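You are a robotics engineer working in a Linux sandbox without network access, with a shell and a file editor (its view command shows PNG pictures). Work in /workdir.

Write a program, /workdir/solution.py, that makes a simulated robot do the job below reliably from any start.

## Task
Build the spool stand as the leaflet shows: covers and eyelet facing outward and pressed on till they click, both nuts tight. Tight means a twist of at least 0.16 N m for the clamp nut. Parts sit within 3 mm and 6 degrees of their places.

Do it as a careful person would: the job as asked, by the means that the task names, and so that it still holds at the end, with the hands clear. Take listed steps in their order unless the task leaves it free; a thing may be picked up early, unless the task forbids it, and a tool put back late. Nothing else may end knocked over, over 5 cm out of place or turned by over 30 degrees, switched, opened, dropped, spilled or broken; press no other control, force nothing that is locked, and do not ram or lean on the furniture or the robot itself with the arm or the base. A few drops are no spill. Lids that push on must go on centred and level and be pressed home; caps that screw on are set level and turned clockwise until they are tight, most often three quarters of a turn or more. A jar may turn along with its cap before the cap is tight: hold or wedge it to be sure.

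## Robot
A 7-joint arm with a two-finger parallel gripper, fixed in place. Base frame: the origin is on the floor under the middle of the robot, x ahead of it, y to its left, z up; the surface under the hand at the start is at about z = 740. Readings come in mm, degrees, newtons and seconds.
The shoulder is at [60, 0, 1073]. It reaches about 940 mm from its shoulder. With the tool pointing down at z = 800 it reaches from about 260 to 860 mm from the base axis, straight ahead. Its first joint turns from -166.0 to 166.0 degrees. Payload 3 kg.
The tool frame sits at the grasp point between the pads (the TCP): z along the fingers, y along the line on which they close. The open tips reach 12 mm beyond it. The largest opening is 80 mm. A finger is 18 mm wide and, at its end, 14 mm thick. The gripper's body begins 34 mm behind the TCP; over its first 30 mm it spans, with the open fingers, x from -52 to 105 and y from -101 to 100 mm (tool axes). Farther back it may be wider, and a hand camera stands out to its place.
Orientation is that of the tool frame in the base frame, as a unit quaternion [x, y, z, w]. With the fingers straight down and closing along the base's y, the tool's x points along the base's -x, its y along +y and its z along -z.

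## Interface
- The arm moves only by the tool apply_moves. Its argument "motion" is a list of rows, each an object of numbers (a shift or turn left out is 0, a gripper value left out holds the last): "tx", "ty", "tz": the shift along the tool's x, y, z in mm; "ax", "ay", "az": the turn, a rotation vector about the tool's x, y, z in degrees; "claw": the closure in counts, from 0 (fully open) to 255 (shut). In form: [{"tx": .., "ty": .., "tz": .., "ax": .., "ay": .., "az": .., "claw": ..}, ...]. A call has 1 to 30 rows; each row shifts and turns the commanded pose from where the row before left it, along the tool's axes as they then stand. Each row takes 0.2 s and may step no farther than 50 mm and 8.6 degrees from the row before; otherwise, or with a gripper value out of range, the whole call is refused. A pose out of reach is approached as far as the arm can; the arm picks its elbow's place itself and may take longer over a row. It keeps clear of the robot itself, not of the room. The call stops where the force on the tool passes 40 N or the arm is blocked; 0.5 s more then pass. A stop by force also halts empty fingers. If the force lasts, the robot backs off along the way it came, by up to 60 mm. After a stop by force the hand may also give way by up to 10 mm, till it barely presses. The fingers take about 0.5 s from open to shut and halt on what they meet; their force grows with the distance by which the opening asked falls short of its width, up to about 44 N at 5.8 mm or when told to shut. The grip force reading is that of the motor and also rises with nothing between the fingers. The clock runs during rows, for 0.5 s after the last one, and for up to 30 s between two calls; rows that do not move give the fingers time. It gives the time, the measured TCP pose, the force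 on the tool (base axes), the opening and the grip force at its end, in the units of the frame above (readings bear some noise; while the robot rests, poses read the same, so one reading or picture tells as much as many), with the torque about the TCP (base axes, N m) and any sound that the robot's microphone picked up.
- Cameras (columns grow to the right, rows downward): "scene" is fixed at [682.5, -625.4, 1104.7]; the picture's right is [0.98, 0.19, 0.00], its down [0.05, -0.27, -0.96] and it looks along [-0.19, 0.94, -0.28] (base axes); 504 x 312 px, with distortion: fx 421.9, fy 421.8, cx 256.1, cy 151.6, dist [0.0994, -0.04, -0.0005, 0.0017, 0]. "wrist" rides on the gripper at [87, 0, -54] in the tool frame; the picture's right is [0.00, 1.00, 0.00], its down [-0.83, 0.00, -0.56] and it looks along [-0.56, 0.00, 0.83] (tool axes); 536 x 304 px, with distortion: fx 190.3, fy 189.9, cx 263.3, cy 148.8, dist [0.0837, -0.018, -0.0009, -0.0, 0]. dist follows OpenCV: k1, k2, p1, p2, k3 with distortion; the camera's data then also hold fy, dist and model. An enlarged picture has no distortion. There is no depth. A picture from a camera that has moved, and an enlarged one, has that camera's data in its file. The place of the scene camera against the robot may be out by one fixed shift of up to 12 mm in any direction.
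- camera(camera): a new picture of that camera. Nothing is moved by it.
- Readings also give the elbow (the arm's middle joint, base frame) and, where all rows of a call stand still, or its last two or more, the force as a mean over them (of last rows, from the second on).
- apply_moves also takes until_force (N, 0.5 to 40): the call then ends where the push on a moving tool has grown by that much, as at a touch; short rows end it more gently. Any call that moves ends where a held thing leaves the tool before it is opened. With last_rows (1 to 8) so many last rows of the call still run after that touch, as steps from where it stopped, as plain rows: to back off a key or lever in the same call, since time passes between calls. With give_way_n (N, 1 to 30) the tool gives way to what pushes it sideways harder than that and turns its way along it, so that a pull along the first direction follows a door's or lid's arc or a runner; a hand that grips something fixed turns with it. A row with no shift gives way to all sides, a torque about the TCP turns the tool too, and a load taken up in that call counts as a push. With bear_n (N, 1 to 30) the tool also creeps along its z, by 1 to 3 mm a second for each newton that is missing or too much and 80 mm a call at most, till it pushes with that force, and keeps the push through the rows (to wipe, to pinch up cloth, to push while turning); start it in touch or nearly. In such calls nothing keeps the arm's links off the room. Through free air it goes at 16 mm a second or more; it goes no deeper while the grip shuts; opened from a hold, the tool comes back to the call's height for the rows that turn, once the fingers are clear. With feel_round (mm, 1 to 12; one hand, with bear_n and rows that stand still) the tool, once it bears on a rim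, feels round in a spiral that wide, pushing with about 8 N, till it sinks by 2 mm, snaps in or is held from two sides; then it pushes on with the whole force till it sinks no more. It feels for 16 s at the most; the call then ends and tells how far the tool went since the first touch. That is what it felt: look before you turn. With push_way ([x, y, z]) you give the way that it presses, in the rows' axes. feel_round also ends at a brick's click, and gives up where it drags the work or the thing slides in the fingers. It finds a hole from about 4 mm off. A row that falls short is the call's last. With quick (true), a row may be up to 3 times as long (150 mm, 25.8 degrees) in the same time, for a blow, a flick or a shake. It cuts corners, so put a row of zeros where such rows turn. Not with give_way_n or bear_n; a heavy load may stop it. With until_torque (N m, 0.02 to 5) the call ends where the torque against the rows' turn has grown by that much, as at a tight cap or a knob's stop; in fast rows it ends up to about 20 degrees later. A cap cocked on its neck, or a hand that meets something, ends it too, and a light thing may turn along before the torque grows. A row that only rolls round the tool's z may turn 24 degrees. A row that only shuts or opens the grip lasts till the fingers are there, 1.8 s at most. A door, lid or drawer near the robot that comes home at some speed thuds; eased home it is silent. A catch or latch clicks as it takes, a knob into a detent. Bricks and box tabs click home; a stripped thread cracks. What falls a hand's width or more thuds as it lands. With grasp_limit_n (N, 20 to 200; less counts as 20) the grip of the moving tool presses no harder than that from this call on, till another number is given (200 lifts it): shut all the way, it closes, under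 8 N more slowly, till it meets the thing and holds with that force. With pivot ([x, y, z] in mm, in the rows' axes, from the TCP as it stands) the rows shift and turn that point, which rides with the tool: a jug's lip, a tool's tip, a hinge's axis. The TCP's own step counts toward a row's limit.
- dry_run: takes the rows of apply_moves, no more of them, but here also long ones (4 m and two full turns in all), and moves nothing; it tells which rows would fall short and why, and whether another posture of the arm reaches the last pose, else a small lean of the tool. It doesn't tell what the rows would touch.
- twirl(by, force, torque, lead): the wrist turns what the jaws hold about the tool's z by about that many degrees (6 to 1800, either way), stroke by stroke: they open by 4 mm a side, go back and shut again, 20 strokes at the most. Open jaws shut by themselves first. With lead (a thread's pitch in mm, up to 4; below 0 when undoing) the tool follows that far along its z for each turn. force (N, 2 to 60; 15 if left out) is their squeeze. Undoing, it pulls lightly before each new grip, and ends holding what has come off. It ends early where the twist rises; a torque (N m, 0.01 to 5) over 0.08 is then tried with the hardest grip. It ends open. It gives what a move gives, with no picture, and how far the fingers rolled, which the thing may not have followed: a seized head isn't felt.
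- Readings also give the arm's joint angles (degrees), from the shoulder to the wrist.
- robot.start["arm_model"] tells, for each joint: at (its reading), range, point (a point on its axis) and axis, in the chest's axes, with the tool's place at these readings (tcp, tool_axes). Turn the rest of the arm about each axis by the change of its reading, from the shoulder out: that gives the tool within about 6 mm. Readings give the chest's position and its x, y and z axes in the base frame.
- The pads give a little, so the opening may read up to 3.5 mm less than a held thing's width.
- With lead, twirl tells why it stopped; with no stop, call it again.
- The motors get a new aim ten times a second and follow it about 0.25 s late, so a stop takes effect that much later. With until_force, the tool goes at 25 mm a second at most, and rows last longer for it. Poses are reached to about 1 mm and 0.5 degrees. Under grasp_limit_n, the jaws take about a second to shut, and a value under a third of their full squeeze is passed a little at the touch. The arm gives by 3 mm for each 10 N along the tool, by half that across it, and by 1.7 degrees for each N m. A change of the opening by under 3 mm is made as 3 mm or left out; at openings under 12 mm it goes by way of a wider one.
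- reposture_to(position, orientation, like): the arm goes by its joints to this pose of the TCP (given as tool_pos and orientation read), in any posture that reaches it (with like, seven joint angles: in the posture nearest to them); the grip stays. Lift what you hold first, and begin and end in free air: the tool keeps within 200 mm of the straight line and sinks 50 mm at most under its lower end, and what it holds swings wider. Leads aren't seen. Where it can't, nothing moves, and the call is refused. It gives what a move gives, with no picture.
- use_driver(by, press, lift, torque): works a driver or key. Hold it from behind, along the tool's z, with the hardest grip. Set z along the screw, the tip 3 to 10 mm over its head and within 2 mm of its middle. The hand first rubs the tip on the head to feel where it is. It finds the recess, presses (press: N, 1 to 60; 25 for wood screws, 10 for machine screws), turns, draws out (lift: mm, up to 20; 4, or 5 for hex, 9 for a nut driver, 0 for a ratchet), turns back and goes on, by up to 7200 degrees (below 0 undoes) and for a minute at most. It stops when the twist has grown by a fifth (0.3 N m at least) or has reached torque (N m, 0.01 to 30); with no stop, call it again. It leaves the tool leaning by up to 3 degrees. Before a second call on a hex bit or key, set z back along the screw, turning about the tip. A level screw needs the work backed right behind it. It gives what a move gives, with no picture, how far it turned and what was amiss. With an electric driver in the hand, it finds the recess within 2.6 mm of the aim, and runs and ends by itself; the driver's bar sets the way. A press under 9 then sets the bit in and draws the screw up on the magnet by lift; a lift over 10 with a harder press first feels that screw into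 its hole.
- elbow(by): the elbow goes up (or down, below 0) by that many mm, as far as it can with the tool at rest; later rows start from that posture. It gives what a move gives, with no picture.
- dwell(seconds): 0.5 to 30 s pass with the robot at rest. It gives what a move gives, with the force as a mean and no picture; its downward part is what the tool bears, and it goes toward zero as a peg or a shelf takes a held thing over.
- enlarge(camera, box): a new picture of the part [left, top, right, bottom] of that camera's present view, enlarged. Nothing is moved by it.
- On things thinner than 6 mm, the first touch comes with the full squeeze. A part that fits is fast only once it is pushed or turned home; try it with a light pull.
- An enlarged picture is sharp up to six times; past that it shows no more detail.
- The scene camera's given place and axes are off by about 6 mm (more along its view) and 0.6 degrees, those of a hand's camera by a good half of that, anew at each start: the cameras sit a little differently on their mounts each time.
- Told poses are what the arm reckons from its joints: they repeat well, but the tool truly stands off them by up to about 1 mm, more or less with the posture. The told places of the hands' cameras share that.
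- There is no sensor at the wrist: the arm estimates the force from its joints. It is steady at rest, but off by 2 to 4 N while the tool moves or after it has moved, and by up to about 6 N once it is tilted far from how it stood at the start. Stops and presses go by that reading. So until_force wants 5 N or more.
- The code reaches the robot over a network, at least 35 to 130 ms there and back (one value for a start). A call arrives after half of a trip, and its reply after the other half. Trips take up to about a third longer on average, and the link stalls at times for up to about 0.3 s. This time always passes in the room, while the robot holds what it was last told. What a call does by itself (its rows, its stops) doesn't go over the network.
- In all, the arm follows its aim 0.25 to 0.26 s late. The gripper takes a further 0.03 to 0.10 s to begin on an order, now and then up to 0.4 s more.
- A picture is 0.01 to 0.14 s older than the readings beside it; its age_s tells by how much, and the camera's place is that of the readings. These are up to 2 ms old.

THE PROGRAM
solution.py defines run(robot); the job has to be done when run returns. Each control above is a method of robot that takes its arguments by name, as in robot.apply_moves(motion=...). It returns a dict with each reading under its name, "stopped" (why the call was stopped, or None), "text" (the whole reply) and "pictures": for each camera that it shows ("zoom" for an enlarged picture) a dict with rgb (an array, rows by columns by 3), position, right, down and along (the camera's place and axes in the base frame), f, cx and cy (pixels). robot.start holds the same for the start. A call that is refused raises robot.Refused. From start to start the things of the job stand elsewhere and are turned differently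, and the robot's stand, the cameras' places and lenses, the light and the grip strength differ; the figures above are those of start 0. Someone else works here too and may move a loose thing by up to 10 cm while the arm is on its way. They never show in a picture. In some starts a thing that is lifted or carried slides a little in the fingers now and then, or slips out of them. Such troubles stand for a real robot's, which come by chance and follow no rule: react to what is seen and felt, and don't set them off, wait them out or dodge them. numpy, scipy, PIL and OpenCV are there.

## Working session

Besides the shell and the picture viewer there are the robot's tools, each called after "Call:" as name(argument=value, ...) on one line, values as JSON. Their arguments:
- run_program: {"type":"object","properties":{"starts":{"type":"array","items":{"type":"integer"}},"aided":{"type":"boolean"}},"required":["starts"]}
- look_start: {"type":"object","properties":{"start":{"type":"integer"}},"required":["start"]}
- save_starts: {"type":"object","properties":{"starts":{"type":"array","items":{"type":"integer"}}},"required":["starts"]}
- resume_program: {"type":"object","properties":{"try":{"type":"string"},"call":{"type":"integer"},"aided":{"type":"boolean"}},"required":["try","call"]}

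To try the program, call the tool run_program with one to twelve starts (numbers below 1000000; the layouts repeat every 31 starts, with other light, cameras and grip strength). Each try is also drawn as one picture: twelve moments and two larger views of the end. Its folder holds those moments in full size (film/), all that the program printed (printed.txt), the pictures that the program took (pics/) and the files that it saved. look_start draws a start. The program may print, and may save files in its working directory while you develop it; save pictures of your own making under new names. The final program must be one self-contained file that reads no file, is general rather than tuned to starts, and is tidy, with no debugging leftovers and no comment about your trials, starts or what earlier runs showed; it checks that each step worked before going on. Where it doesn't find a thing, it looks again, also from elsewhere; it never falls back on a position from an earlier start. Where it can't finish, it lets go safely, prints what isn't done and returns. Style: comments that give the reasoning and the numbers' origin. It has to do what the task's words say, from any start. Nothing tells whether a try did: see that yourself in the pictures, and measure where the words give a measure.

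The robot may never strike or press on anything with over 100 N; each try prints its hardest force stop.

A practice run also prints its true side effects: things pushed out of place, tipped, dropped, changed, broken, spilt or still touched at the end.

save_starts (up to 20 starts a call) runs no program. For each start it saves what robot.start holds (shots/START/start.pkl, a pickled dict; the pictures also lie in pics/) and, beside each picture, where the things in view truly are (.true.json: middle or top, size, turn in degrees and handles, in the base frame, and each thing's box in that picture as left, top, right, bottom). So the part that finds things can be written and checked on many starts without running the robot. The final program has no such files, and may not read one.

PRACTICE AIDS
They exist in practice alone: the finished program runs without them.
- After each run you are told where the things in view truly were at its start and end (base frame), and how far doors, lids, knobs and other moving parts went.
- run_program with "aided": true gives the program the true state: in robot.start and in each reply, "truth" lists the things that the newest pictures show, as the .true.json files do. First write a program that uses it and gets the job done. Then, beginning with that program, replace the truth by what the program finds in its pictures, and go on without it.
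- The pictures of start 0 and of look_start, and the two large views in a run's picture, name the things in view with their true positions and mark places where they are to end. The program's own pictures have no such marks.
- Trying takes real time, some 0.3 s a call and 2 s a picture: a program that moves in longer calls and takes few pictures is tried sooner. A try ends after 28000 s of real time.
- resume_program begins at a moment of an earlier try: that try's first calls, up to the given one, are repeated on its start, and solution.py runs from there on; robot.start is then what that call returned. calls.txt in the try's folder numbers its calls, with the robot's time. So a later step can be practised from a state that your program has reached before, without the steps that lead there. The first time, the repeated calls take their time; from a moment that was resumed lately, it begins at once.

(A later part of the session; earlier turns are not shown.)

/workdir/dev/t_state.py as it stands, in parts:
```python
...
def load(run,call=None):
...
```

```bash
cd /workdir; python3 - <<'EOF'
L=[l.split() for l in open('runs/047_start26/calls.txt')]
t=0;out=[]
for n,tt,_,name in [l[:4] for l in L]:
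    tt=float(tt);d=tt-t;t=tt
    if name=='enlarge':
        if not out or not out[-1].endswith('E'): out.append(f'\n[{n}@{tt:.0f}]E')
        else: out[-1]+='E'
    else: out.append(('' if name=='apply_moves' else name[0].upper())+f'{d:.1f}')
s=' '.join(out)
import re
print('\n'.join(l for l in s.split('\n') if len(l.split())>2))
EOF
```

```text
[71@155]EEEEE 18.6 3.1 
[78@177]E 2.5 1.1 0.8 1.0 0.9 1.0 1.3 1.2 1.0 2.2 
[89@190]E 3.2 0.9 1.4 1.4 1.3 1.4 1.4 1.0 1.9 1.6 1.8 8.3 3.8 
[103@219]E 1.4 0.9 0.8 0.8 1.0 0.9 1.5 1.2 1.0 6.6 0.8 
[115@236]E 2.7 1.0 1.4 1.3 1.4 1.0 1.9 1.4 1.6 1.6 4.0 
[127@255]E 1.4 0.9 0.8 1.0 0.9 1.0 0.8 1.0 1.1 1.0 2.2 1.5 1.8 
[141@271]EEEEEEEEEEEEE 11.9 2.0 
[156@292]E 6.6 1.0 1.0 1.0 1.0 1.2 1.2 2.0 
[165@307]EEEEEEEEE 12.7 6.7 
[176@328]E 2.2 1.0 1.0 0.8 1.1 0.9 1.0 1.2 1.0 5.6 
[187@344]E 2.7 1.0 1.3 1.4 1.4 1.4 0.9 2.0 1.6 1.8 8.2 4.3 
[200@372]E 1.3 1.0 1.0 1.0 1.0 0.9 1.5 1.2 1.0 6.4 
[211@389]E 2.6 0.9 1.4 1.4 1.4 1.4 0.9 2.0 1.4 1.6 1.5 3.8 
[224@409]E 1.3 1.0 1.0 0.7 1.0 1.0 1.0 1.1 1.0 2.4 
[235@421]EE 2.3 1.2 0.8 0.7 0.8 0.8 0.7 0.8 1.5 2.2 1.4 1.3 1.4 1.4 1.3 1.4 3.8 3.8 1.4 1.3 1.4 1.4 1.4 1.3 1.4 1.4 1.0 1.9 1.6 1.6 1.2 3.6 
[269@471]EE 12.3 4.2 
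[273@488]E 6.0 1.1 0.8 0.9 1.2 1.2 1.1 2.0 
[282@502]EEEEEEEE 12.8 2.0 
[292@519]E 6.9 1.0 0.7 1.0 1.1 1.2 1.4 2.0 
[301@534]EEEEEEEEE 12.6 6.0 
[312@554]E 5.7 1.0 0.9 0.8 1.1 1.2 1.2 6.0 
[321@572]EEEEEEEEE 12.9 6.0 
[332@593]E 1.3 1.0 0.9 0.8 1.2 1.2 1.2 6.1 
[341@607]EEEEE 12.8 6.0 
[348@626]E 4.0 1.0 1.0 0.8 0.9 1.0 1.5 1.1 1.0 5.8 
[359@644]E 2.5 0.9 1.4 1.4 1.4 1.0 1.9 1.4 1.8 8.1 3.8 
[371@670]E 1.3 1.0 1.0 0.9 1.0 1.0 1.4 1.2 1.0 6.6 1.0 
[383@688]E 2.6 1.0 1.4 1.4 1.3 1.0 2.0 1.3 1.8 1.5 6.7 2.2 
[396@712]E 1.3 0.9 1.0 0.8 1.0 1.0 0.9 1.2 1.0 4.6 
[407@726]EE 2.4 1.1 0.8 0.8 0.7 0.8 0.8 0.7 0.8 1.4 1.4 1.3 1.4 1.4 1.4 1.3 1.4 1.4 1.4 1.3 1.4 1.4 1.4 0.9 2.0 1.4 1.6 1.2 3.6 
[555@830]EEEEEEEEE 1.5 2.6 
[566@838]E 1.4 0.9 1.0 1.1 1.0 0.9 1.0 1.2 0.9 3.6 
[577@851]EE 2.3 1.2 0.7 0.8 1.4 1.4 1.3 1.4 1.4 1.3 1.4 1.4 1.4 1.4 1.3 1.4 1.4 1.4 1.3 
[598@877]E 0.9 0.8 0.8 0.8 0.7 2.0 1.6 1.8 1.2 1.4 
[609@889]EE 4.5 3.0 
[613@897]E 1.3 1.0 0.8 1.0 0.9 1.0 1.0 1.2 0.9 4.7 
[624@911]E 1.7 1.0 1.4 1.3 1.4 1.4 1.4 0.9 1.8 1.6 1.6 1.2 3.6 
[638@931]E 1.3 1.0 1.0 0.9 1.0 1.0 1.0 1.1 1.0 3.5 
[649@944]EE 2.4 1.1 0.8 0.8 0.8 0.7 0.8 0.8 0.7 1.6 1.4 1.4 1.4 1.3 1.4 1.4 1.3 1.4 1.4 1.4 1.3 1.4 1.4 
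[674@972]E 0.9 0.8 0.9 0.9 0.9 0.8 1.9 1.6 1.6 1.2 1.4 
[686@985]EE 4.4 2.7 
[690@993]E 1.3 1.0 0.7 0.8 1.0 0.9 1.0 1.2 1.0 4.4 
[701@1006]E 1.8 1.1 1.4 1.4 1.4 1.3 1.4 1.4 1.0 2.0 1.5 1.8 1.2 3.5 
[716@1028]E 1.3 0.9 1.0 0.8 1.1 1.0 0.9 1.2 1.0 6.4 
[727@1044]EE 2.2 1.2 0.8 0.7 0.8 0.8 0.7 0.8 0.8 1.4 1.3 1.4 1.4 1.4 1.4 1.3 1.4 1.4 1.4 1.3 1.4 1.4 1.4 1.3 
[753@1074]E 0.9 0.8 0.8 0.8 0.8 1.9 1.6 1.6 1.2 1.4 
[764@1086]EE 4.4 5.4 
[768@1096]E 1.3 1.0 1.0 0.7 1.0 1.0 1.0 1.1 1.0 6.6 
[779@1112]E 1.9 1.0 1.3 1.4 1.4 1.4 1.3 1.0 1.8 1.6 1.8 1.1 6.0 
[793@1135]E 1.3 1.0 0.8 0.9 1.2 1.0 1.0 1.1 1.0 5.1 
[804@1149]EE 2.4 1.3 0.8 0.8 0.8 1.4 1.3 1.4 1.4 1.4 1.4 1.3 1.4 1.4 1.3 1.4 1.4 1.4 1.3 1.4 
[826@1176]E 0.9 0.8 0.8 0.9 0.8 2.0 1.5 1.6 1.2 1.4 
[840@1195]EEE 15.0 2.8 
[845@1213]E 4.1 1.0 1.0 0.7 1.0 1.0 1.5 1.2 1.0 4.0 
[856@1230]E 1.9 1.0 1.4 1.3 1.4 1.4 1.3 1.0 2.0 1.5 1.8 9.5 4.1 
[870@1259]E 1.3 1.0 0.8 1.0 0.9 1.0 1.5 1.2 1.0 5.8 
[881@1275]E 2.5 0.9 1.4 1.4 1.4 1.3 1.4 1.0 2.4 1.4 1.7 1.6 2.3 
[895@1296]E 1.3 1.0 0.8 1.0 0.9 1.0 1.0 1.2 1.0 3.2 
[906@1308]EE 2.2 1.3 0.7 0.8 0.8 0.8 0.7 0.8 0.8 1.3 1.4 1.4 1.4 1.3 1.4 1.4 1.4 
[925@1328]E 1.0 0.7 0.8 0.8 1.8 1.6 1.5 1.0 3.6 
[935@1341]E 3.0 1.1 1.0 1.4 0.8 5.5 1.3 0.8 2.8 1.0 3.6 
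[950@1370]EEE 9.9 6.6 2.2 
[956@1389]E 1.4 1.0 1.0 0.8 0.9 1.0 1.5 1.1 1.0 4.7 
[967@1403]E 2.3 1.0 1.3 1.4 1.4 1.4 1.3 1.4 1.0 1.8 1.3 1.6 1.6 6.2 
[982@1428]E 1.3 1.0 0.7 1.1 0.9 1.0 1.5 1.2 0.9 3.1 
[993@1441]EE 2.4 1.1 0.8 1.0 0.7 0.8 1.4 1.3 1.4 1.4 1.4 1.3 1.4 1.4 
[1009@1459]E 0.9 0.8 0.7 0.8 0.8 0.8 1.7 1.4 1.6 1.0 3.6 
[1021@1474]E 2.7 1.2 0.8 0.8 1.2 5.6 1.0 0.9 2.6 1.2 3.6 
[1033@1495]EE 1.3 5.6 
[1037@1503]E 1.6 1.0 1.0 1.0 1.0 0.9 1.4 1.2 1.0 5.8 
[1048@1519]EE 2.3 1.2 0.8 0.9 0.8 0.8 0.7 0.8 0.8 1.4 1.3 1.4 1.4 1.4 1.3 1.4 1.4 1.3 1.4 1.4 1.4 1.4 1.3 1.4 1.4 1.4 1.3 1.4 1.4 1.4 0.9 2.0 1.6 1.5 1.2 1.4 
[1086@1566]EE 2.3 6.6 1.4 
[1091@1576]E 1.4 1.0 0.9 0.8 1.0 1.0 0.7 1.0 1.2 1.0 1.8 
[1103@1588]EE 2.3 1.2 0.8 0.7 0.8 0.8 0.8 0.7 0.8 1.4 1.4 1.3 1.4 1.4 1.4 1.3 1.4 1.4 1.4 0.9 2.0 1.6 1.8 0.8 4.4 
[1130@1623]E 1.7 1.0 0.8 0.7 0.8 0.8 0.7 0.8 1.0 T7.8 0.9 4.6 0.8 0.9 1.0 T7.5 0.9 4.4 0.8 0.8 0.7 1.0 T7.5 0.8 4.3 0.8 1.0 T7.5 0.9 4.6 0.8 0.8 0.7 0.8 0.8 0.8 0.9 T7.5 1.0 4.4 0.7 1.0 T7.5 0.9 4.4 0.8 0.8 0.7 0.8 0.8 0.8 0.9 T7.5 0.8 4.6 0.8 0.7 1.0 T7.5 0.9 4.6 0.8 0.8 0.7 0.8 0.8 0.8 0.9 T7.5 1.0 4.4 0.7 0.8 0.8 0.8 1.0 T7.6 0.8 4.3 1.0 T7.5 1.0 4.4 0.7 0.8 1.0 T7.4 1.0 4.4 1.0 T7.4 1.0 4.7 0.8 0.9 T7.9 0.8 4.6 0.7 0.8 1.0 T13.5 1.0 1.5 0.8 0.8 0.8 0.7 0.8 1.0 T14.4 0.8 2.3 0.8 0.8 0.7 0.8 0.8 0.8 0.9 T10.6 0.8 0.7 1.0 0.8 3.0 1.5 1.6 1.0 1.4 
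[1261@1920]EE 1.5 3.8 
[1265@1926]E 1.4 0.9 1.0 0.8 1.0 0.9 1.0 1.2 1.0 4.0 
[1276@1939]EE 2.3 1.1 0.8 0.8 0.8 0.8 0.7 0.8 0.8 1.3 1.4 1.4 1.4 1.3 1.4 3.8 1.4 1.3 1.4 1.0 2.4 1.5 1.8 4.4 
[1302@1975]E 1.7 1.0 0.7 0.8 1.0 T7.6 0.9 4.7 0.8 0.8 0.8 0.7 0.8 0.8 1.0 T7.7 0.8 4.4 0.7 0.8 0.8 0.8 0.9 1.0 T7.4 1.0 4.6 0.8 0.7 0.8 1.0 T7.6 0.9 4.6 0.8 0.8 0.9 T7.5 0.8 4.4 0.7 0.8 0.8 0.8 0.8 0.8 1.0 T7.4 1.0 4.4 1.2 T7.5 1.0 4.6 0.9 T7.8 0.8 4.6 0.7 0.8 1.0 T7.4 0.8 4.6 0.8 0.9 T7.9 0.8 4.6 0.7 0.8 0.8 0.8 0.7 0.8 1.0 T7.4 1.0 4.4 0.8 0.9 T7.8 0.8 4.6 0.7 0.8 0.8 1.0 T7.5 0.8 4.6 0.8 0.7 0.8 1.0 T7.5 0.9 4.6 0.8 0.8 0.7 0.8 0.8 0.9 1.0 T13.6 1.2 2.8 0.8 0.8 0.8 0.8 0.7 0.8 1.0 T10.8 0.9 0.8 0.8 0.7 0.9 0.8 0.9 T10.9 0.8 0.8 0.7 0.8 1.0 0.8 3.0 0.9 1.8 1.2 1.6 
[1438@2275]EE 20.8 4.4 
[1442@2300]E 1.4 1.0 1.0 1.0 0.9 1.0 1.0 1.2 1.0 3.6 
[1453@2314]E 1.8 0.9 1.4 1.4 1.3 1.0 1.8 1.6 1.8 2.3 2.6 
[1465@2332]E 1.3 1.0 0.9 0.8 1.0 1.0 0.9 1.2 1.0 4.1 
[1476@2345]EE 2.3 1.2 0.7 0.8 1.3 0.7 0.8 0.8 1.4 1.3 1.4 3.8 3.8 3.8 3.7 3.8 1.0 0.8 2.3 1.5 
[1498@2383]E 6.3 1.3 1.4 1.4 1.4 1.3 1.4 1.4 1.4 1.3 1.4 1.4 1.3 1.4 1.4 1.4 1.4 1.3 1.4 1.4 1.4 1.3 1.4 1.4 1.3 1.4 1.4 1.4 0.9 2.0 1.4 1.8 1.3 5.4 
[1533@2439]EEEEEE 20.4 3.4 
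[1541@2464]E 1.4 0.9 0.8 1.0 1.0 1.0 0.9 1.2 1.0 3.6 
[1552@2476]E 1.9 1.0 1.4 1.4 1.3 1.0 1.8 1.6 1.8 2.2 6.2 
[1564@2498]E 1.3 1.0 0.7 1.0 1.0 1.0 0.9 1.2 1.0 6.7 
[1575@2514]EE 2.4 1.2 0.7 0.8 0.8 0.8 0.8 0.8 0.8 1.4 1.4 1.3 1.4 1.4 1.4 3.7 1.4 1.4 1.3 1.4 1.4 1.4 1.3 1.4 1.4 1.0 1.9 1.4 1.6 1.2 3.6 
[1608@2559]EE 8.3 4.4 
[1612@2572]E 1.3 1.0 1.0 0.8 1.0 1.0 0.9 1.2 1.0 3.6 
[1623@2585]E 1.8 0.9 1.4 1.4 1.3 1.4 1.4 1.4 1.3 1.0 2.0 1.4 1.7 1.5 6.1 
[1639@2611]E 1.3 1.0 0.8 1.0 0.9 1.0 1.0 1.2 1.0 3.3 
[1650@2624]EE 2.4 1.2 0.8 0.8 0.7 0.8 0.8 0.8 0.7 0.8 0.8 1.4 1.3 1.4 1.4 1.4 1.3 1.4 1.4 1.4 1.6 0.8 1.3 1.4 1.4 1.4 1.4 1.3 1.4 1.4 1.3 1.4 0.8 0.8 0.7 0.8 0.8 0.8 1.6 1.3 1.8 1.4 1.6 0.8 3.6 
[1697@2680]E 3.0 1.1 1.0 1.3 0.8 5.6 1.2 1.0 2.8 1.0 3.6 
```

```bash
cd /workdir/runs/047_start26/pics; python3 - <<'EOF'
import cv2,numpy as np
def sheet(ns,out,cols=3):
    ims=[]
    for n in ns:
        import glob
        f=glob.glob(f'{n:03d}_zoom.png')
        if not f: print('no',n); continue
        im=cv2.imread(f[0]); im=(255*(im/255.)**.7).astype(np.uint8); im=cv2.resize(im,(640,363)); cv2.putText(im,str(n),(5,25),0,0.9,(0,0,255),2); ims.append(im)
    while len(ims)%cols: ims.append(ims[0]*0)
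    cv2.imwrite(out,np.vstack([np.hstack(ims[i:i+cols]) for i in range(0,len(ims),cols)]))
sheet([1465,1476,1477,1498,1533,1534],'/tmp/s1.png')
sheet([127,141,156,165,176,273,292,312,332],'/tmp/s2.png')
EOF
ls | tail -5
```

```text
no 1465
no 1476
no 1477
no 1498
no 1533
no 1534
960_zoom.png
978_zoom.json
978_zoom.png
988_zoom.json
988_zoom.pngTraceback (most recent call last):
  File "<stdin>", line 11, in <module>
  File "<stdin>", line 10, in sheet
    return _nx.concatenate(arrs, 0, dtype=dtype, casting=casting)
           ~~~~~~~~~~~~~~~^^^^^^^^^^^^^^^^^^^^^^^^^^^^^^^^^^^^^^^
ValueError: need at least one array to concatenate
```

View /tmp/s1.png

```text
The path /tmp/s1.png does not exist. Please provide a valid path.
```

View /tmp/s2.png

```text
The path /tmp/s2.png does not exist. Please provide a valid path.
```

```bash
cd /workdir; cat > dev/sheet.py <<'EOF'
import cv2,numpy as np,glob,sys,os,json
run,out=sys.argv[1:3]; ns=list(map(int,sys.argv[3:]))
E=[int(l.split()[0]) for l in open(f'/workdir/runs/{run}/calls.txt') if 'enlarge' in l]
P=sorted(glob.glob(f'/workdir/runs/{run}/pics/*_zoom.png'),key=lambda f:int(os.path.basename(f).split('_')[0]))
print(len(E),len(P)); M=dict(zip(E,P)); ims=[]; cols=3
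for n in ns:
    im=cv2.imread(M[n]); im=(255*(im/255.)**.7).astype(np.uint8); im=cv2.resize(im,(640,363)); cv2.putText(im,str(n),(5,25),0,0.9,(0,0,255),2); ims.append(im)
    print(n,os.path.basename(M[n]),json.load(open(M[n][:-3]+'json'))['position'])
while len(ims)%cols: ims.append(ims[0]*0)
cv2.imwrite(out,np.vstack([np.hstack(ims[i:i+cols]) for i in range(0,len(ims),cols)]))
EOF
python3 dev/sheet.py 047_start26 /tmp/s1.png 1465 1476 1477 1498 1533 1534; python3 dev/sheet.py 047_start26 /tmp/s2.png 127 141 156 165 176 273 292 312 332
```

```text
352 352
1465 1529_zoom.png [503.0, 535.8, 893.5]
1476 1540_zoom.png [416.3, 239.1, 908.3]
1477 1541_zoom.png [416.4, 240.0, 908.2]
1498 1562_zoom.png [412.0, 245.4, 908.6]
1533 1598_zoom.png [588.7, 202.9, 1003.2]
1534 1599_zoom.png [588.7, 202.9, 1003.2]
352 352
127 151_zoom.png [626.1, -5.0, 873.5]
141 166_zoom.png [557.9, 207.6, 1002.8]
156 182_zoom.png [528.2, 125.8, 868.3]
165 192_zoom.png [557.9, 146.6, 1003.5]
176 204_zoom.png [449.5, 673.7, 866.4]
273 308_zoom.png [546.1, 133.4, 868.4]
292 328_zoom.png [548.6, 135.4, 886.7]
312 349_zoom.png [685.2, 197.1, 868.2]
332 370_zoom.png [703.1, 204.6, 867.2]
```

View /tmp/s1.png

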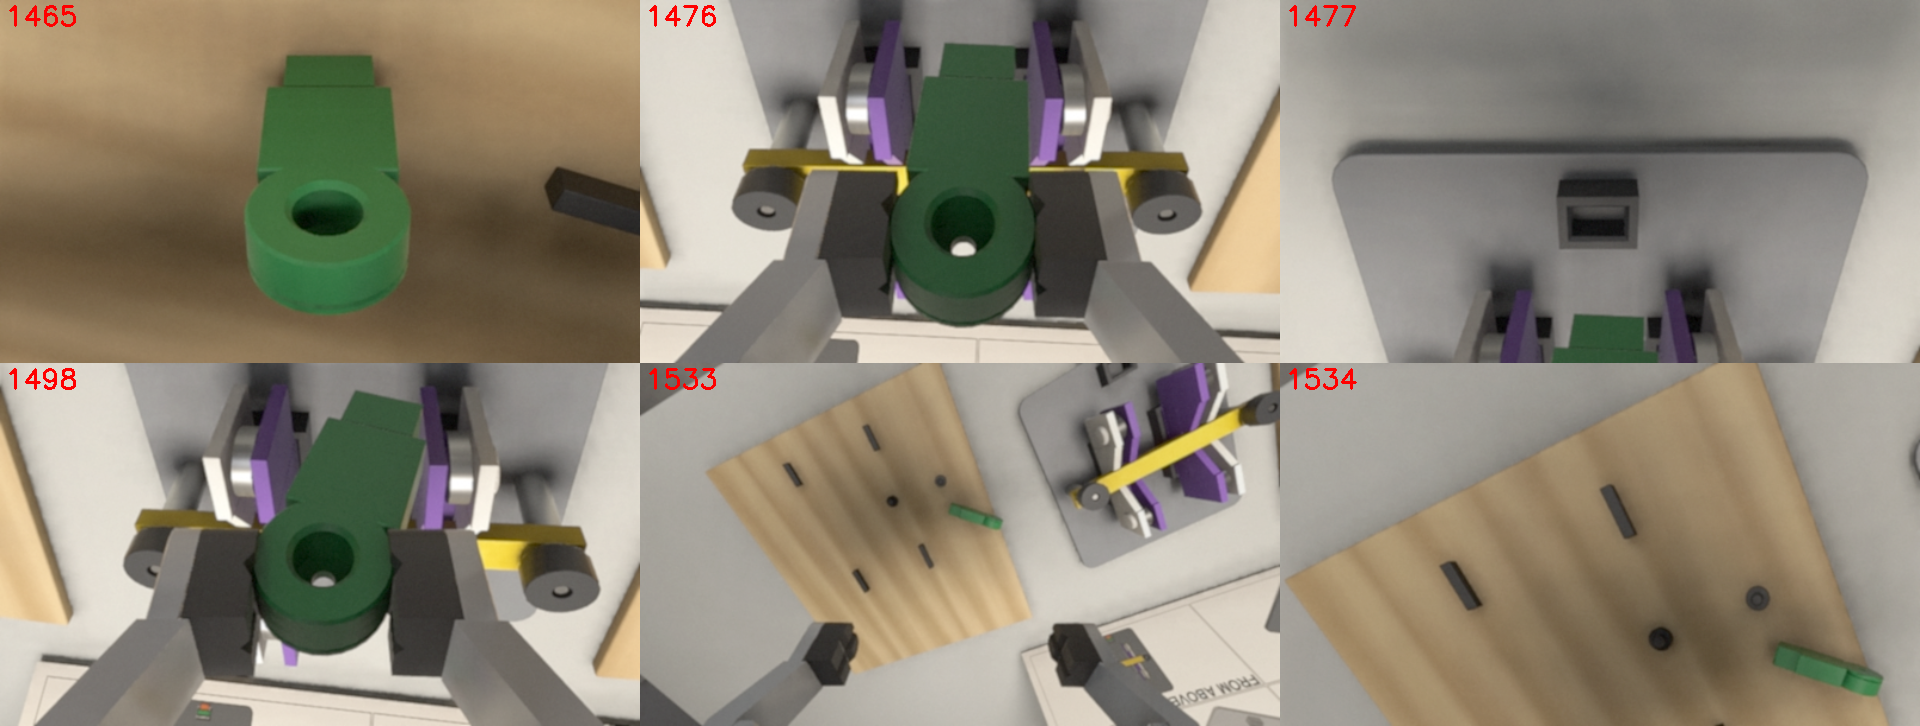

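View /tmp/s2.png

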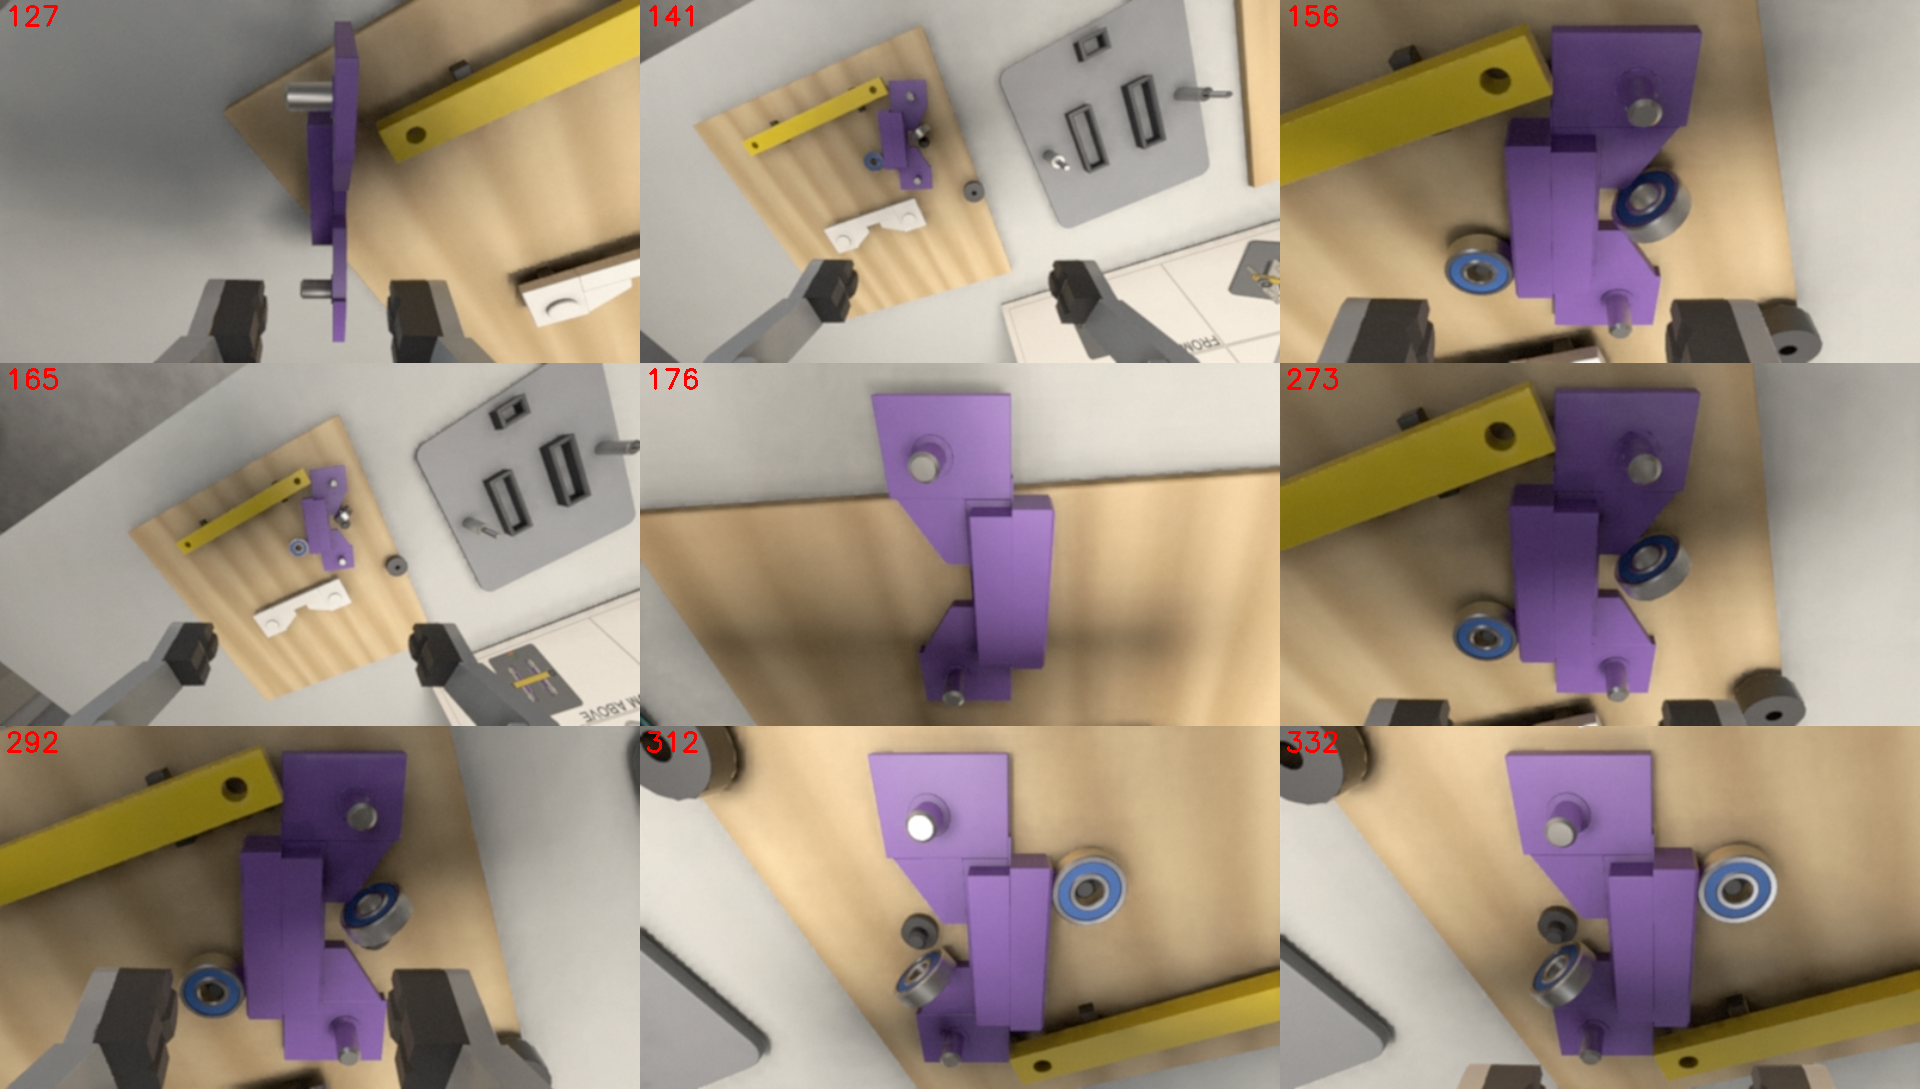

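```bash
cd /workdir; cat > solution.py <<'EOF'
def run(robot):
    print(robot.start.get("text"))
    r = robot.enlarge(camera="wrist", box=[150, 60, 380, 190])
    r = robot.enlarge(camera="wrist", box=[0, 0, 536, 304])
    r = robot.camera(camera="scene")
EOF
```

```text
(no output)
```

Call:
resume_program(try="047_start26", call=1482)

```text
start 26: the program ran to its end; ended at 2196 s after 3 calls; force stops 1, the hardest at 46 N; side effects: stand board a is still touched; picture: runs/049_start26/film.png
truly, at the start (base frame, mm): spool stand base middle [527.0, 369.0, 767.0], turned -40.0 degrees; roller rail middle [394.0, 633.0, 757.0], turned 45.0 degrees; roller bearing middle [361.0, 436.0, 755.0], turned -41.0 degrees; roller bearing middle [320.0, 472.0, 755.0], turned -41.0 degrees; roller rail middle [834.0, 244.0, 757.0], turned -143.0 degrees; roller bearing middle [616.0, 197.0, 755.0], turned -47.0 degrees; roller bearing middle [654.0, 157.0, 755.0], turned -47.0 degrees; clamp bar middle [632.0, 89.0, 758.0], turned -47.0 degrees; filament guide middle [248.0, 453.0, 753.0], turned 49.0 degrees; rail cover middle [340.0, 548.0, 760.0], turned -41.0 degrees; clamp nut middle [292.0, 419.0, 754.0], turned -48.0 degrees; rail cover middle [729.0, 179.0, 760.0], turned -47.0 degrees; clamp nut middle [646.0, 267.0, 754.0], turned 64.0 degrees; guide eyelet middle [267.0, 388.0, 756.0], turned 104.0 degrees; stand rail board middle [327.0, 533.0, 748.0], turned -41.0 degrees; teal t-shirt middle [176.0, 779.0, 784.0], its own corners (two of the hem, then the upper outer ends) [[248.0, 719.0, 743.0], [155.0, 773.0, 742.0], [324.0, 814.0, 752.0], [183.0, 688.0, 741.0]], the middle of its top edge [121.0, 880.0, 745.0], 12%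 lying open
truly, at the end (base frame, mm): spool stand base middle [523.0, 369.0, 767.0], turned -42.0 degrees; roller rail middle [547.0, 348.0, 772.0], turned 48.0 degrees; roller rail middle [500.0, 390.0, 772.0], turned -132.0 degrees; roller bearing middle [576.0, 378.0, 781.0], turned 47.0 degrees; roller bearing middle [527.0, 422.0, 781.0], turned 139.0 degrees; clamp bar middle [524.0, 369.0, 778.0], turned 138.0 degrees; filament guide middle [255.0, 520.0, 753.0], turned 42.0 degrees; rail cover middle [493.0, 395.0, 778.0], turned -132.0 degrees; clamp nut middle [304.0, 469.0, 754.0], turned -54.0 degrees; rail cover middle [553.0, 342.0, 778.0], turned 48.0 degrees; clamp nut middle [574.0, 323.0, 789.0], turned 39.0 degrees; guide eyelet middle [268.0, 381.0, 747.0], turned 144.0 degrees; stand rail board middle [353.0, 584.0, 748.0], turned -47.0 degrees; spool stand leaflet middle [713.0, 592.0, 873.0], turned -45.0 degrees; teal t-shirt middle [176.0, 779.0, 784.0], its own corners (two of the hem, then the upper outer ends) [[248.0, 719.0, 743.0], [155.0, 773.0, 742.0], [324.0, 814.0, 752.0], [183.0, 688.0, 741.0]], the middle of its top edge [121.0, 880.0, 745.0], 12% lying open; stand clamp board middle [714.0, 165.0, 748.0], turned -47.0 degrees
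t: 2195.3
tool_pos: [470.1, 519.4, 766.5]
orientation: [0.878, 0.361, -0.198, 0.245]
ft_force: [-1.4, 1.9, 9.9]
wrist_torque: [-0.36, -0.24, -0.03]
opening: 0.0
grasp_force: 0.1
joint angles: [34.6, 87.6, 63.4, 39.0, -69.5, 112.2, -154.8]
elbow: [279.0, 241.1, 1048.9]
joints allow a turn about the tool's z of: [270.0, -50.0]
chest position: [-0.1, -0.2, 1073.1]
chest axes: [[1.0, 0.0001, 0.0001], [-0.0001, 1.0, 0.0002], [-0.0001, -0.0002, 1.0]]
stops so far: 1, the hardest at 46 N
```

```bash
cd /workdir; cp dev/final_b.py solution.py; ls runs | tail -3
```

```text
047_start30
048_start26
049_start26
```

```bash
cd /workdir; cmp solution.py dev/final_b.py && echo "final in place"; cat > solution.py <<'EOF'
def run(robot):
    print(robot.start.get("text"))
EOF
```

```text
final in place
```

Call:
resume_program(try="047_start26", call=437)

```text
start 26: the program ran to its end; ended at 765 s after 0 calls; force stops 0; side effects: none; picture: runs/050_start26/film.png
truly, at the start (base frame, mm): spool stand base middle [527.0, 369.0, 767.0], turned -40.0 degrees; roller rail middle [394.0, 633.0, 757.0], turned 45.0 degrees; roller bearing middle [361.0, 436.0, 755.0], turned -41.0 degrees; roller bearing middle [320.0, 472.0, 755.0], turned -41.0 degrees; roller rail middle [834.0, 244.0, 757.0], turned -143.0 degrees; roller bearing middle [616.0, 197.0, 755.0], turned -47.0 degrees; roller bearing middle [654.0, 157.0, 755.0], turned -47.0 degrees; clamp bar middle [632.0, 89.0, 758.0], turned -47.0 degrees; filament guide middle [248.0, 453.0, 753.0], turned 49.0 degrees; rail cover middle [340.0, 548.0, 760.0], turned -41.0 degrees; clamp nut middle [292.0, 419.0, 754.0], turned -48.0 degrees; rail cover middle [729.0, 179.0, 760.0], turned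 -47.0 degrees; clamp nut middle [646.0, 267.0, 754.0], turned 64.0 degrees; guide eyelet middle [267.0, 388.0, 756.0], turned 104.0 degrees; stand rail board middle [327.0, 533.0, 748.0], turned -41.0 degrees; teal t-shirt middle [176.0, 779.0, 784.0], its own corners (two of the hem, then the upper outer ends) [[248.0, 719.0, 743.0], [155.0, 773.0, 742.0], [324.0, 814.0, 752.0], [183.0, 688.0, 741.0]], the middle of its top edge [121.0, 880.0, 745.0], 12% lying open
truly, at the end (base frame, mm): spool stand base middle [527.0, 369.0, 767.0], turned -40.0 degrees; roller rail middle [551.0, 348.0, 772.0], turned 50.0 degrees; roller bearing middle [361.0, 436.0, 755.0], turned -41.0 degrees; roller bearing middle [320.0, 472.0, 755.0], turned -41.0 degrees; roller rail middle [503.0, 389.0, 772.0], turned -130.0 degrees; roller bearing middle [605.0, 190.0, 759.0], turned -30.0 degrees; roller bearing middle [654.0, 155.0, 755.0], turned -47.0 degrees; clamp bar middle [634.0, 89.0, 758.0], turned -45.0 degrees; filament guide middle [248.0, 453.0, 753.0], turned 49.0 degrees; rail cover middle [340.0, 548.0, 760.0], turned -41.0 degrees; clamp nut middle [292.0, 419.0, 754.0], turned -48.0 degrees; rail cover middle [729.0, 179.0, 760.0], turned -47.0 degrees; clamp nut middle [646.0, 266.0, 754.0], turned 64.0 degrees; guide eyelet middle [267.0, 388.0, 756.0], turned 104.0 degrees; stand rail board middle [327.0, 533.0, 748.0], turned -41.0 degrees; spool stand leaflet middle [713.0, 592.0, 873.0], turned -45.0 degrees
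t: 765.4
tool_pos: [503.9, 388.2, 840.0]
orientation: [0.34, 0.941, 0.0, 0.0]
ft_force: [0.7, -0.3, 0.2]
mean force: [0.7, -0.4, 0.15]
wrist_torque: [-0.06, 0.15, 0.04]
opening: 79.8
grasp_force: 0.1
joint angles: [80.3, 34.8, -39.5, 116.9, 34.2, 40.1, 58.3]
elbow: [151.2, 220.0, 1296.0]
joints allow a turn about the tool's z of: [70.0, -330.0]
chest position: [0.0, 0.0, 1073.1]
chest axes: [[1.0, 0.0, 0.0], [0.0, 1.0, 0.0], [0.0, 0.0, 1.0]]
```

```bash
cd /workdir; cp dev/final_b.py solution.py; ls runs | tail -3
```

```text
048_start26
049_start26
050_start26
```

```bash
cd /workdir/runs; ls */log.txt | wc -l; cat */log.txt | grep ' ! ' | sed -E 's/^[0-9]+ #[0-9]+ ! //; s/[0-9]+(\.[0-9]+)?/N/g; s/\[.*//; s/\{.*//' | sort | uniq -c | sort -rn | head -20; echo; grep -H ' ! ' */log.txt | grep -iE 'passed|over 40|newton| N[;,. ]' | cut -c1-260 | head -40
```

```text
174
   3755 None 
    273 the twist at the wrist rose to the torque asked for 
     58 stopped in row N: the held thing left the tool; the commanded pose is now the measured one 
     12 stopped in row N: the force on the tool changed by as much as was asked; the commanded pose now lies on the row's line, as far along as the tool got 
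     11 stopped in row N: the torque grew by the amount asked; the commanded pose is now the measured one 
     10 stopped in row N: the force on the tool passed its limit at N N (the readings are from after the stop); the commanded pose is now the measured one 
      1 the grip shut on nothing 
      1 stopped in row N: the arm was blocked (hand on something outside); the commanded pose is now the measured one 

030_start5/log.txt:325 #269 ! stopped in row 1: the force on the tool passed its limit at 40 N (the readings are from after the stop); the commanded pose is now the measured one {'stops so far': '1 the hardest at 40 N'} [0.9 -0.9 0.2]
033_start12/log.txt:1050 #736 ! stopped in row 1: the force on the tool passed its limit at 40 N (the readings are from after the stop); the commanded pose is now the measured one {'stops so far': '1 the hardest at 40 N'} [0.4 -1.0 1.3]
033_start4/log.txt:466 #304 ! stopped in row 1: the force on the tool passed its limit at 113 N (the readings are from after the stop); the commanded pose is now the measured one {'stops so far': '1 the hardest at 113 N'} [-1.6 -0.3 2.0]
033_start4/log.txt:670 #466 ! stopped in row 1: the force on the tool passed its limit at 107 N (the readings are from after the stop); the commanded pose is now the measured one {'stops so far': '2 the hardest at 113 N'} [0.0 0.4 -1.7]
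033_start4/log.txt:684 #478 ! stopped in row 1: the force on the tool passed its limit at 96 N (the readings are from after the stop); the commanded pose is now the measured one {'stops so far': '3 the hardest at 113 N'} [-0.1 1.2 -1.8]
033_start4/log.txt:698 #490 ! stopped in row 1: the force on the tool passed its limit at 115 N (the readings are from after the stop); the commanded pose is now the measured one {'stops so far': '4 the hardest at 115 N'} [-0.3 -1.6 1.2]
037_start35/log.txt:230 #129 ! stopped in row 1: the force on the tool passed its limit at 40 N (the readings are from after the stop); the commanded pose is now the measured one [-0.8 -0.9 0.9]
044_start164/log.txt:2340 #1618 ! stopped in row 1: the force on the tool passed its limit at 49 N (the readings are from after the stop); the commanded pose is now the measured one [-3.8 1.5 5.4]
046_start222/log.txt:2804 #1807 ! stopped in row 1: the force on the tool passed its limit at 40 N (the readings are from after the stop); the commanded pose is now the measured one {'heard': 'snap'} [0.5 0.9 1.0]
046_start224/log.txt:898 #635 ! stopped in row 2: the force on the tool passed its limit at 40 N (the readings are from after the stop); the commanded pose is now the measured one [-0.5 0.6 0.5]
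```

```bash
cd /workdir/runs; grep -H -i 'guide' */log.txt | grep SETBACK | cut -c1-200; cat ../dev/f_kinds.py
```

```text
030_start12/log.txt:1628 #1154 SETBACK no way to take the guide
030_start12/log.txt:1642 #1155 SETBACK no way to take the guide
030_start12/log.txt:1657 #1156 SETBACK no way to take the guide
030_start12/log.txt:1670 #1157 SETBACK no way to take the guide
030_start12/log.txt:1683 #1158 SETBACK no way to take the guide
030_start12/log.txt:1697 #1159 SETBACK no way to take the guide
030_start12/log.txt:1709 #1160 SETBACK no way to take the guide
030_start12/log.txt:1722 #1161 SETBACK no way to take the guide
033_start10/log.txt:2306 #1519 SETBACK the guide didn't go in
033_start12/log.txt:2278 #1487 SETBACK no good hold on the guide
033_start12/log.txt:2430 #1632 SETBACK no good hold on the guide
033_start12/log.txt:2552 #1777 SETBACK no good hold on the guide
033_start12/log.txt:2674 #1922 SETBACK no good hold on the guide
033_start12/log.txt:2797 #2067 SETBACK no good hold on the guide
033_start12/log.txt:2947 #2219 SETBACK no good hold on the guide
033_start12/log.txt:3072 #2364 SETBACK no good hold on the guide
033_start12/log.txt:3193 #2509 SETBACK no good hold on the guide
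033_start12/log.txt:3322 #2654 SETBACK no good hold on the guide
033_start9/log.txt:2296 #1540 SETBACK the guide has slipped
033_start9/log.txt:2434 #1699 SETBACK no good hold on the guide
033_start9/log.txt:2502 #1781 SETBACK the fingers missed the guide
033_start9/log.txt:2519 #1793 SETBACK the fingers missed the guide
033_start9/log.txt:2601 #1889 SETBACK the fingers missed the guide
033_start9/log.txt:2617 #1901 SETBACK the fingers missed the guide
033_start9/log.txt:2696 #1996 SETBACK the fingers missed the guide
037_start33/log.txt:815 #599 SETBACK the guide isn't in its place
037_start33/log.txt:816 #602 SETBACK the guide isn't in its place
037_start33/log.txt:818 #605 SETBACK the guide isn't in its place
037_start35/log.txt:237 #133 SETBACK can't make out the guide in the hand
038_start32/log.txt:533 #403 SETBACK the guide isn't in its place
038_start32/log.txt:582 #438 SETBACK the guide isn't in its seat
038_start41/log.txt:531 #365 SETBACK the guide isn't in its place
038_start41/log.txt:590 #403 SETBACK the guide isn't in its seat
039_start32/log.txt:477 #335 SETBACK the guide isn't in its place
039_start32/log.txt:526 #371 SETBACK the guide isn't in its seat
039_start41/log.txt:612 #441 SETBACK the guide isn't in its place
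039_start41/log.txt:668 #477 SETBACK the guide isn't in its seat
039_start46/log.txt:1202 #914 SETBACK the guide isn't in its place
from b_shapes import *  # build:drop


# ---------------------------------------------------------------- parts and ways to hold them

class Grasp:
    """The tool's pose in the part's frame, the width held, and the gap for each finger.

    play: for a grasp with which the part can be built in, how far the pads may be off before
    they are in the way. It is 0 for any other.
    """

    def __init__(self, tool, width, gap, weakness=0.0, play=0.0):
        self.tool, self.width, self.gap = tool, width, gap
        self.weakness, self.play, self.final = weakness, play, play > 0
        self.opening = min(80, round(width + 2 * gap, 1))
        self.intended, self.known = tool, True

    def fits(self, opening):
        """The pads give by up to 3.5 mm."""
        return -4 < opening - self.width < 2

    def slid(self, tool):
        """This grasp as it has turned out."""
        grasp = Grasp(tool, self.width, self.gap, self.weakness, self.play)
        grasp.intended, grasp.known = self.intended, self.known
        grasp.final = (np.linalg.norm((tool - self.intended)[:3, 3]) < self.play
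                       and swing(tool, self.intended) < 7)
        return grasp


class Grip:
    """Two opposite faces of a part, on a raster of half millimetres across the closing line.

    middle: a point midway between them. enough: the mm2 of contact that give a good hold.
    """

    PAD = np.array([(s * x, z) for x, z in PAD_OUTLINE for s in (-1, 1)])

    def __init__(self, shape, axis, middle, width, gap, enough):
        self.shape, self.axis, self.width, self.gap, self.enough = shape, axis, width, gap, enough
        top = Y if axis is Z else Z
        self.plane = np.array([np.cross(axis, top), top])
        self.cells = box(*[np.arange(-90, 91) / 2] * 2, (0,))[:, 1::-1]
        self.points = middle + self.cells @ self.plane

        def solid(at):
            return (shape.distance(self.points + at * axis) < 0).astype(np.float32)

        self.faces = [solid(s * (width / 2 - 0.35)) for s in (-1, 1)]
        self.blocked = np.max([solid(s * (width / 2 + d)) for s in (-1, 1)
                               for d in np.linspace(0.6, gap + FINGER, 6)], axis=0)

    def leaning(self, angle):
        return axes(y=self.axis, z=turn(self.axis, angle) @ -self.plane[1])

    def hold(self, R):
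        """For the TCP at each point, the share of a good hold; 0 where the fingers can't get in."""
        def overlap(raster, outline):
            kernel = np.zeros((141, 141), np.float32)
            corners = outline @ R[:, ::2].T @ self.plane.T
            cv2.fillConvexPoly(kernel, cv2.convexHull((corners * 2 + 70.5).astype(np.int32)), 1)
            return cv2.filter2D(raster.reshape(181, 181), -1, kernel,
                                borderType=cv2.BORDER_CONSTANT).ravel() / 4

        way_in = np.vstack([self.PAD + 1.1 * unit(self.PAD), [(-11, -32), (11, -32)]])
        free = overlap(self.blocked, way_in) < 0.1
        free &= self.points @ R[:, 2] - (self.shape.hull @ R[:, 2]).min() < 31
        return free * np.minimum(*(overlap(face, self.PAD) for face in self.faces)) / self.enough

    def weakness(self, hold):
        return 3 * np.maximum(0, 1 - hold) + 0.8 * (self.gap < 2) + 10 / self.enough

    def best(self, ups):
        """For each lean that suits one of these ways of resting, the grasps with the best hold."""
        for angle in range(0, 360, 3):
            R = self.leaning(angle)
            suited = [up for up in ups if abs(up @ self.axis) < 0.2 and -R[:, 2] @ up > 0.44]
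            # Only a grasp that serves for two ways of resting needs a finely chosen lean.
            if not suited or len(suited) == 1 and angle % 15:
                continue
            hold = self.hold(R)
            tips = np.array([self.points @ up + (self.PAD @ R[:, ::2].T @ up).min()
                             - (self.shape.hull @ up).min() for up in suited])
            astray = np.linalg.norm(self.cells + 6 * self.plane @ R[:, 2], axis=1)
            merit = np.minimum(hold, 1) + 0.015 * tips.sum(0) - 0.001 * astray ** 2
            chosen = {np.where(ok, merit, -99).argmax() for floor in (-2.5, 1.3, 3)
                      if (ok := (hold > 0.45) & (tips.min(0) > floor)).any()}
            for i in sorted(chosen):
                yield Grasp(pose(R, self.points[i]), self.width, self.gap, self.weakness(hold[i]))

    def every(self):
        """The width and gap, tool poses 10 degrees and 2 mm apart that get any hold, and their weakness."""
        tools, weakness = [], []
        for R in map(self.leaning, range(0, 360, 10)):
            hold = self.hold(R)
            some = np.flatnonzero((hold > 0.3) & (self.cells % 2 == 0).all(1))
            tools += [pose(R @ flip, self.points[i]) for flip in (np.eye(3), turn(Z, 180)) for i in some]
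            # Far from its middle, the part's weight turns it in the fingers.
            far = np.linalg.norm(self.points[some] + 6 * R[:, 2] - self.shape.middle, axis=1)
            weakness += 2 * list(self.weakness(hold[some]) + far / 25)
        return self.width, self.gap, np.array(tools), np.array(weakness)


class Kind:
    """What the parts of one kind have in common.

    ups: the directions of the part that can be on top when it rests; the first is the usual one.
    grips: the pairs of faces that it is held by, as Grip takes them.
    finals: (axis, TCP, width, gap, play) of the grasps from above with which it is built in.
    rest: the height of the rest that the boards have for it.
    holes: where both faces have one outline, the rims that only one shows, and the plate's middle.
    askew, spares: further directions that can be on top after a fall, and further grips for then.
    """

    def __init__(self, name, shape, count, ups, grips, finals, built_up=Y, round=False,
                 reversible=False, rest=0.0, holes=None, askew=(), spares=()):
        self.name, self.shape, self.count, self.ups = name, shape, count, unit(ups)
        self.grips, self.finals, self.built_up = grips, finals, built_up
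        self.round, self.reversible, self.rest, self.holes = round, reversible, rest, holes
        self.lies, self.spares = unit([*ups, *askew]), spares

    def resting(self, up, yaw, place):
        """The pose of a part that has its own direction up on top, and its foot at place."""
        R = turn(Z, yaw) @ axes(y=np.cross(up, Z if abs(up[0]) > 0.7 else X), z=up).T
        return pose(R, place - np.r_[(R @ self.shape.middle)[:2], (self.shape.hull @ up).min()])

    def twins(self, T):
        """The poses that can't be told from T. A round part on its side has its y on top."""
        poses = [T]
        if self.round and abs(T[2, 2]) > 0.7:
            poses = [T @ pose(turn(Z, a)) for a in range(0, 360, 15)]
        elif self.round:
            poses = [pose(axes(x=np.cross(Z, T[:3, 2]), z=T[:3, 2]), T[:3, 3])]
        if self.reversible:
            poses += [P @ turned(np.eye(4), turn(Y, 180), self.shape.middle) for P in poses]
        return poses

    def patch_sides(self):
        """Ranges for the short and the long side of the patch that the part makes in a picture."""
        thin, wide, long = np.sort(np.ptp(self.shape.hull, axis=0))
        least = 3 if self.name == "bearing" else 3 + 0.5 * (wide if self.round else thin)
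        return (least, 1.3 * wide + 8), (0.6 * long, 1.2 * long + 12)

    def grasps(self):
        found = [Grasp(pose(axes(y=axis, z=-self.built_up), point), width, gap, play=play)
                 for axis, point, width, gap, play in self.finals]
        found += [grasp for grip in self.grips for grasp in Grip(self.shape, *grip).best(self.ups)]
        return found + [Grasp(g.tool @ pose(turn(Z, 180)), g.width, g.gap, g.weakness, g.play)
                        for g in found]

    def all_holds(self):
        return [Grip(self.shape, *grip).every() for grip in self.grips + list(self.spares)]


# The notch takes one finger with 1.2 mm to spare on each side. Nothing else on a cover can be
# gripped lengthwise, as a quarter turn about its length needs.
NOTCH = (8.6 + 57) / 2, 57 - 8.6, 1.3
KINDS = [
    Kind("rail", RAIL, 2, [Z, Y, (0, 0.13, -1)],
         [(X, (0, 6, 8), 60, 4, 70)]
         + [(X, (s * NOTCH[0], 29, 2.4), *NOTCH[1:], 30) for s in (-1, 1)]
         + [(Y, (x, 12.05, 9), 23.7, 4, 70) for x in (-20, 0, 20)]
         + [(Y, (x, 30.05, 2.4), 35.3, 4, 50) for x in (-48, 48)],
         # A pad right over the notch, which is as wide as it is, would wedge in it.
         [(Z, (x, 27.5, 6.65), 13.3, 3.5, 3) for x in (-6, 6)],
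         askew=[(0, 1, 0.9), (0, 1, -0.9)],
         spares=[(Z, (0, 18, 6.65), 13.3, 3.5, 70)] + [(Z, (x, 30, 2.4), 4.8, 4, 70) for x in (-45, 45)]),
    Kind("bearing", BEARING, 4, [Z, Y], [(X, (0, 0, 3.5), 21.8, 3, 34), (Z, (0, 0, 3.5), 6.5, 4, 60)],
         [(X, (0, 6.5, 7), 21.8, 2.5, 2.5)], round=True, reversible=True, rest=3.5),
    Kind("cover", COVER, 2, [Z, Y, -Z],
         [(X, (s * NOTCH[0], 17, 2.5), *NOTCH[1:], 32) for s in (-1, 1)]
         + [(Y, (x, 17.65, 2.5), 35.3, 4, 60) for x in (-42, 42)],
         [(X, (s * NOTCH[0], 27, 2.5), *NOTCH[1:], 3.5) for s in (-1, 1)],
         rest=8, holes=(COVER_HOLES, 2.5),
         spares=[(Z, (x, 17, thick / 2), thick, 4, 70) for x in (-42, 42) for thick in (5, 7.5)]),
    Kind("bar", BAR, 1, [Z], [(Y, (0, 0, 4), 15.8, 4, 90)], [(Y, (0, 0, 13.4), 15.8, 4, 3)],
         built_up=Z, reversible=True, rest=6, spares=[(Z, (0, 0, 4), 8, 4, 90)]),
    Kind("nut", NUT, 2, [Z, Y, -Z], [(X, (0, 0, 8), 23.5, 4, 45), (Z, (0, 0, 6.5), 13, 4, 40)],
         [(X, (0, 0, 16.4), 23.5, 4, 3)], built_up=Z, round=True),
    Kind("guide", GUIDE, 1, [Z, Y, -Z, (1, 0.03, 0), (-1, 0.03, 0)],
         [(X, (0, 24, 5), 21.8, 4, 80), (X, (0, 45, 5), 23.8, 4, 42), (Y, (0, 28.6, 5), 56.6, 4, 42),
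          (Z, (0, 28, 5), 9.8, 4, 90)],
         [(X, (0, 48, 5), 23.8, 4, 3), (Z, (0, 46, 5), 9.8, 4, 3)], holes=(GUIDE_MOUTH, 5)),
    Kind("eyelet", EYELET, 1, [Z, Y, -Z],
         [(X, (0, 0, 11.5), 15.9, 3.5, 32), (Z, (0, 0, 8.05), 15.5, 4, 40)],
         [(X, (0, 6.3, 16.8), 15.9, 3, 2.5)], round=True, askew=[(0, 1, 0.4)])]
```

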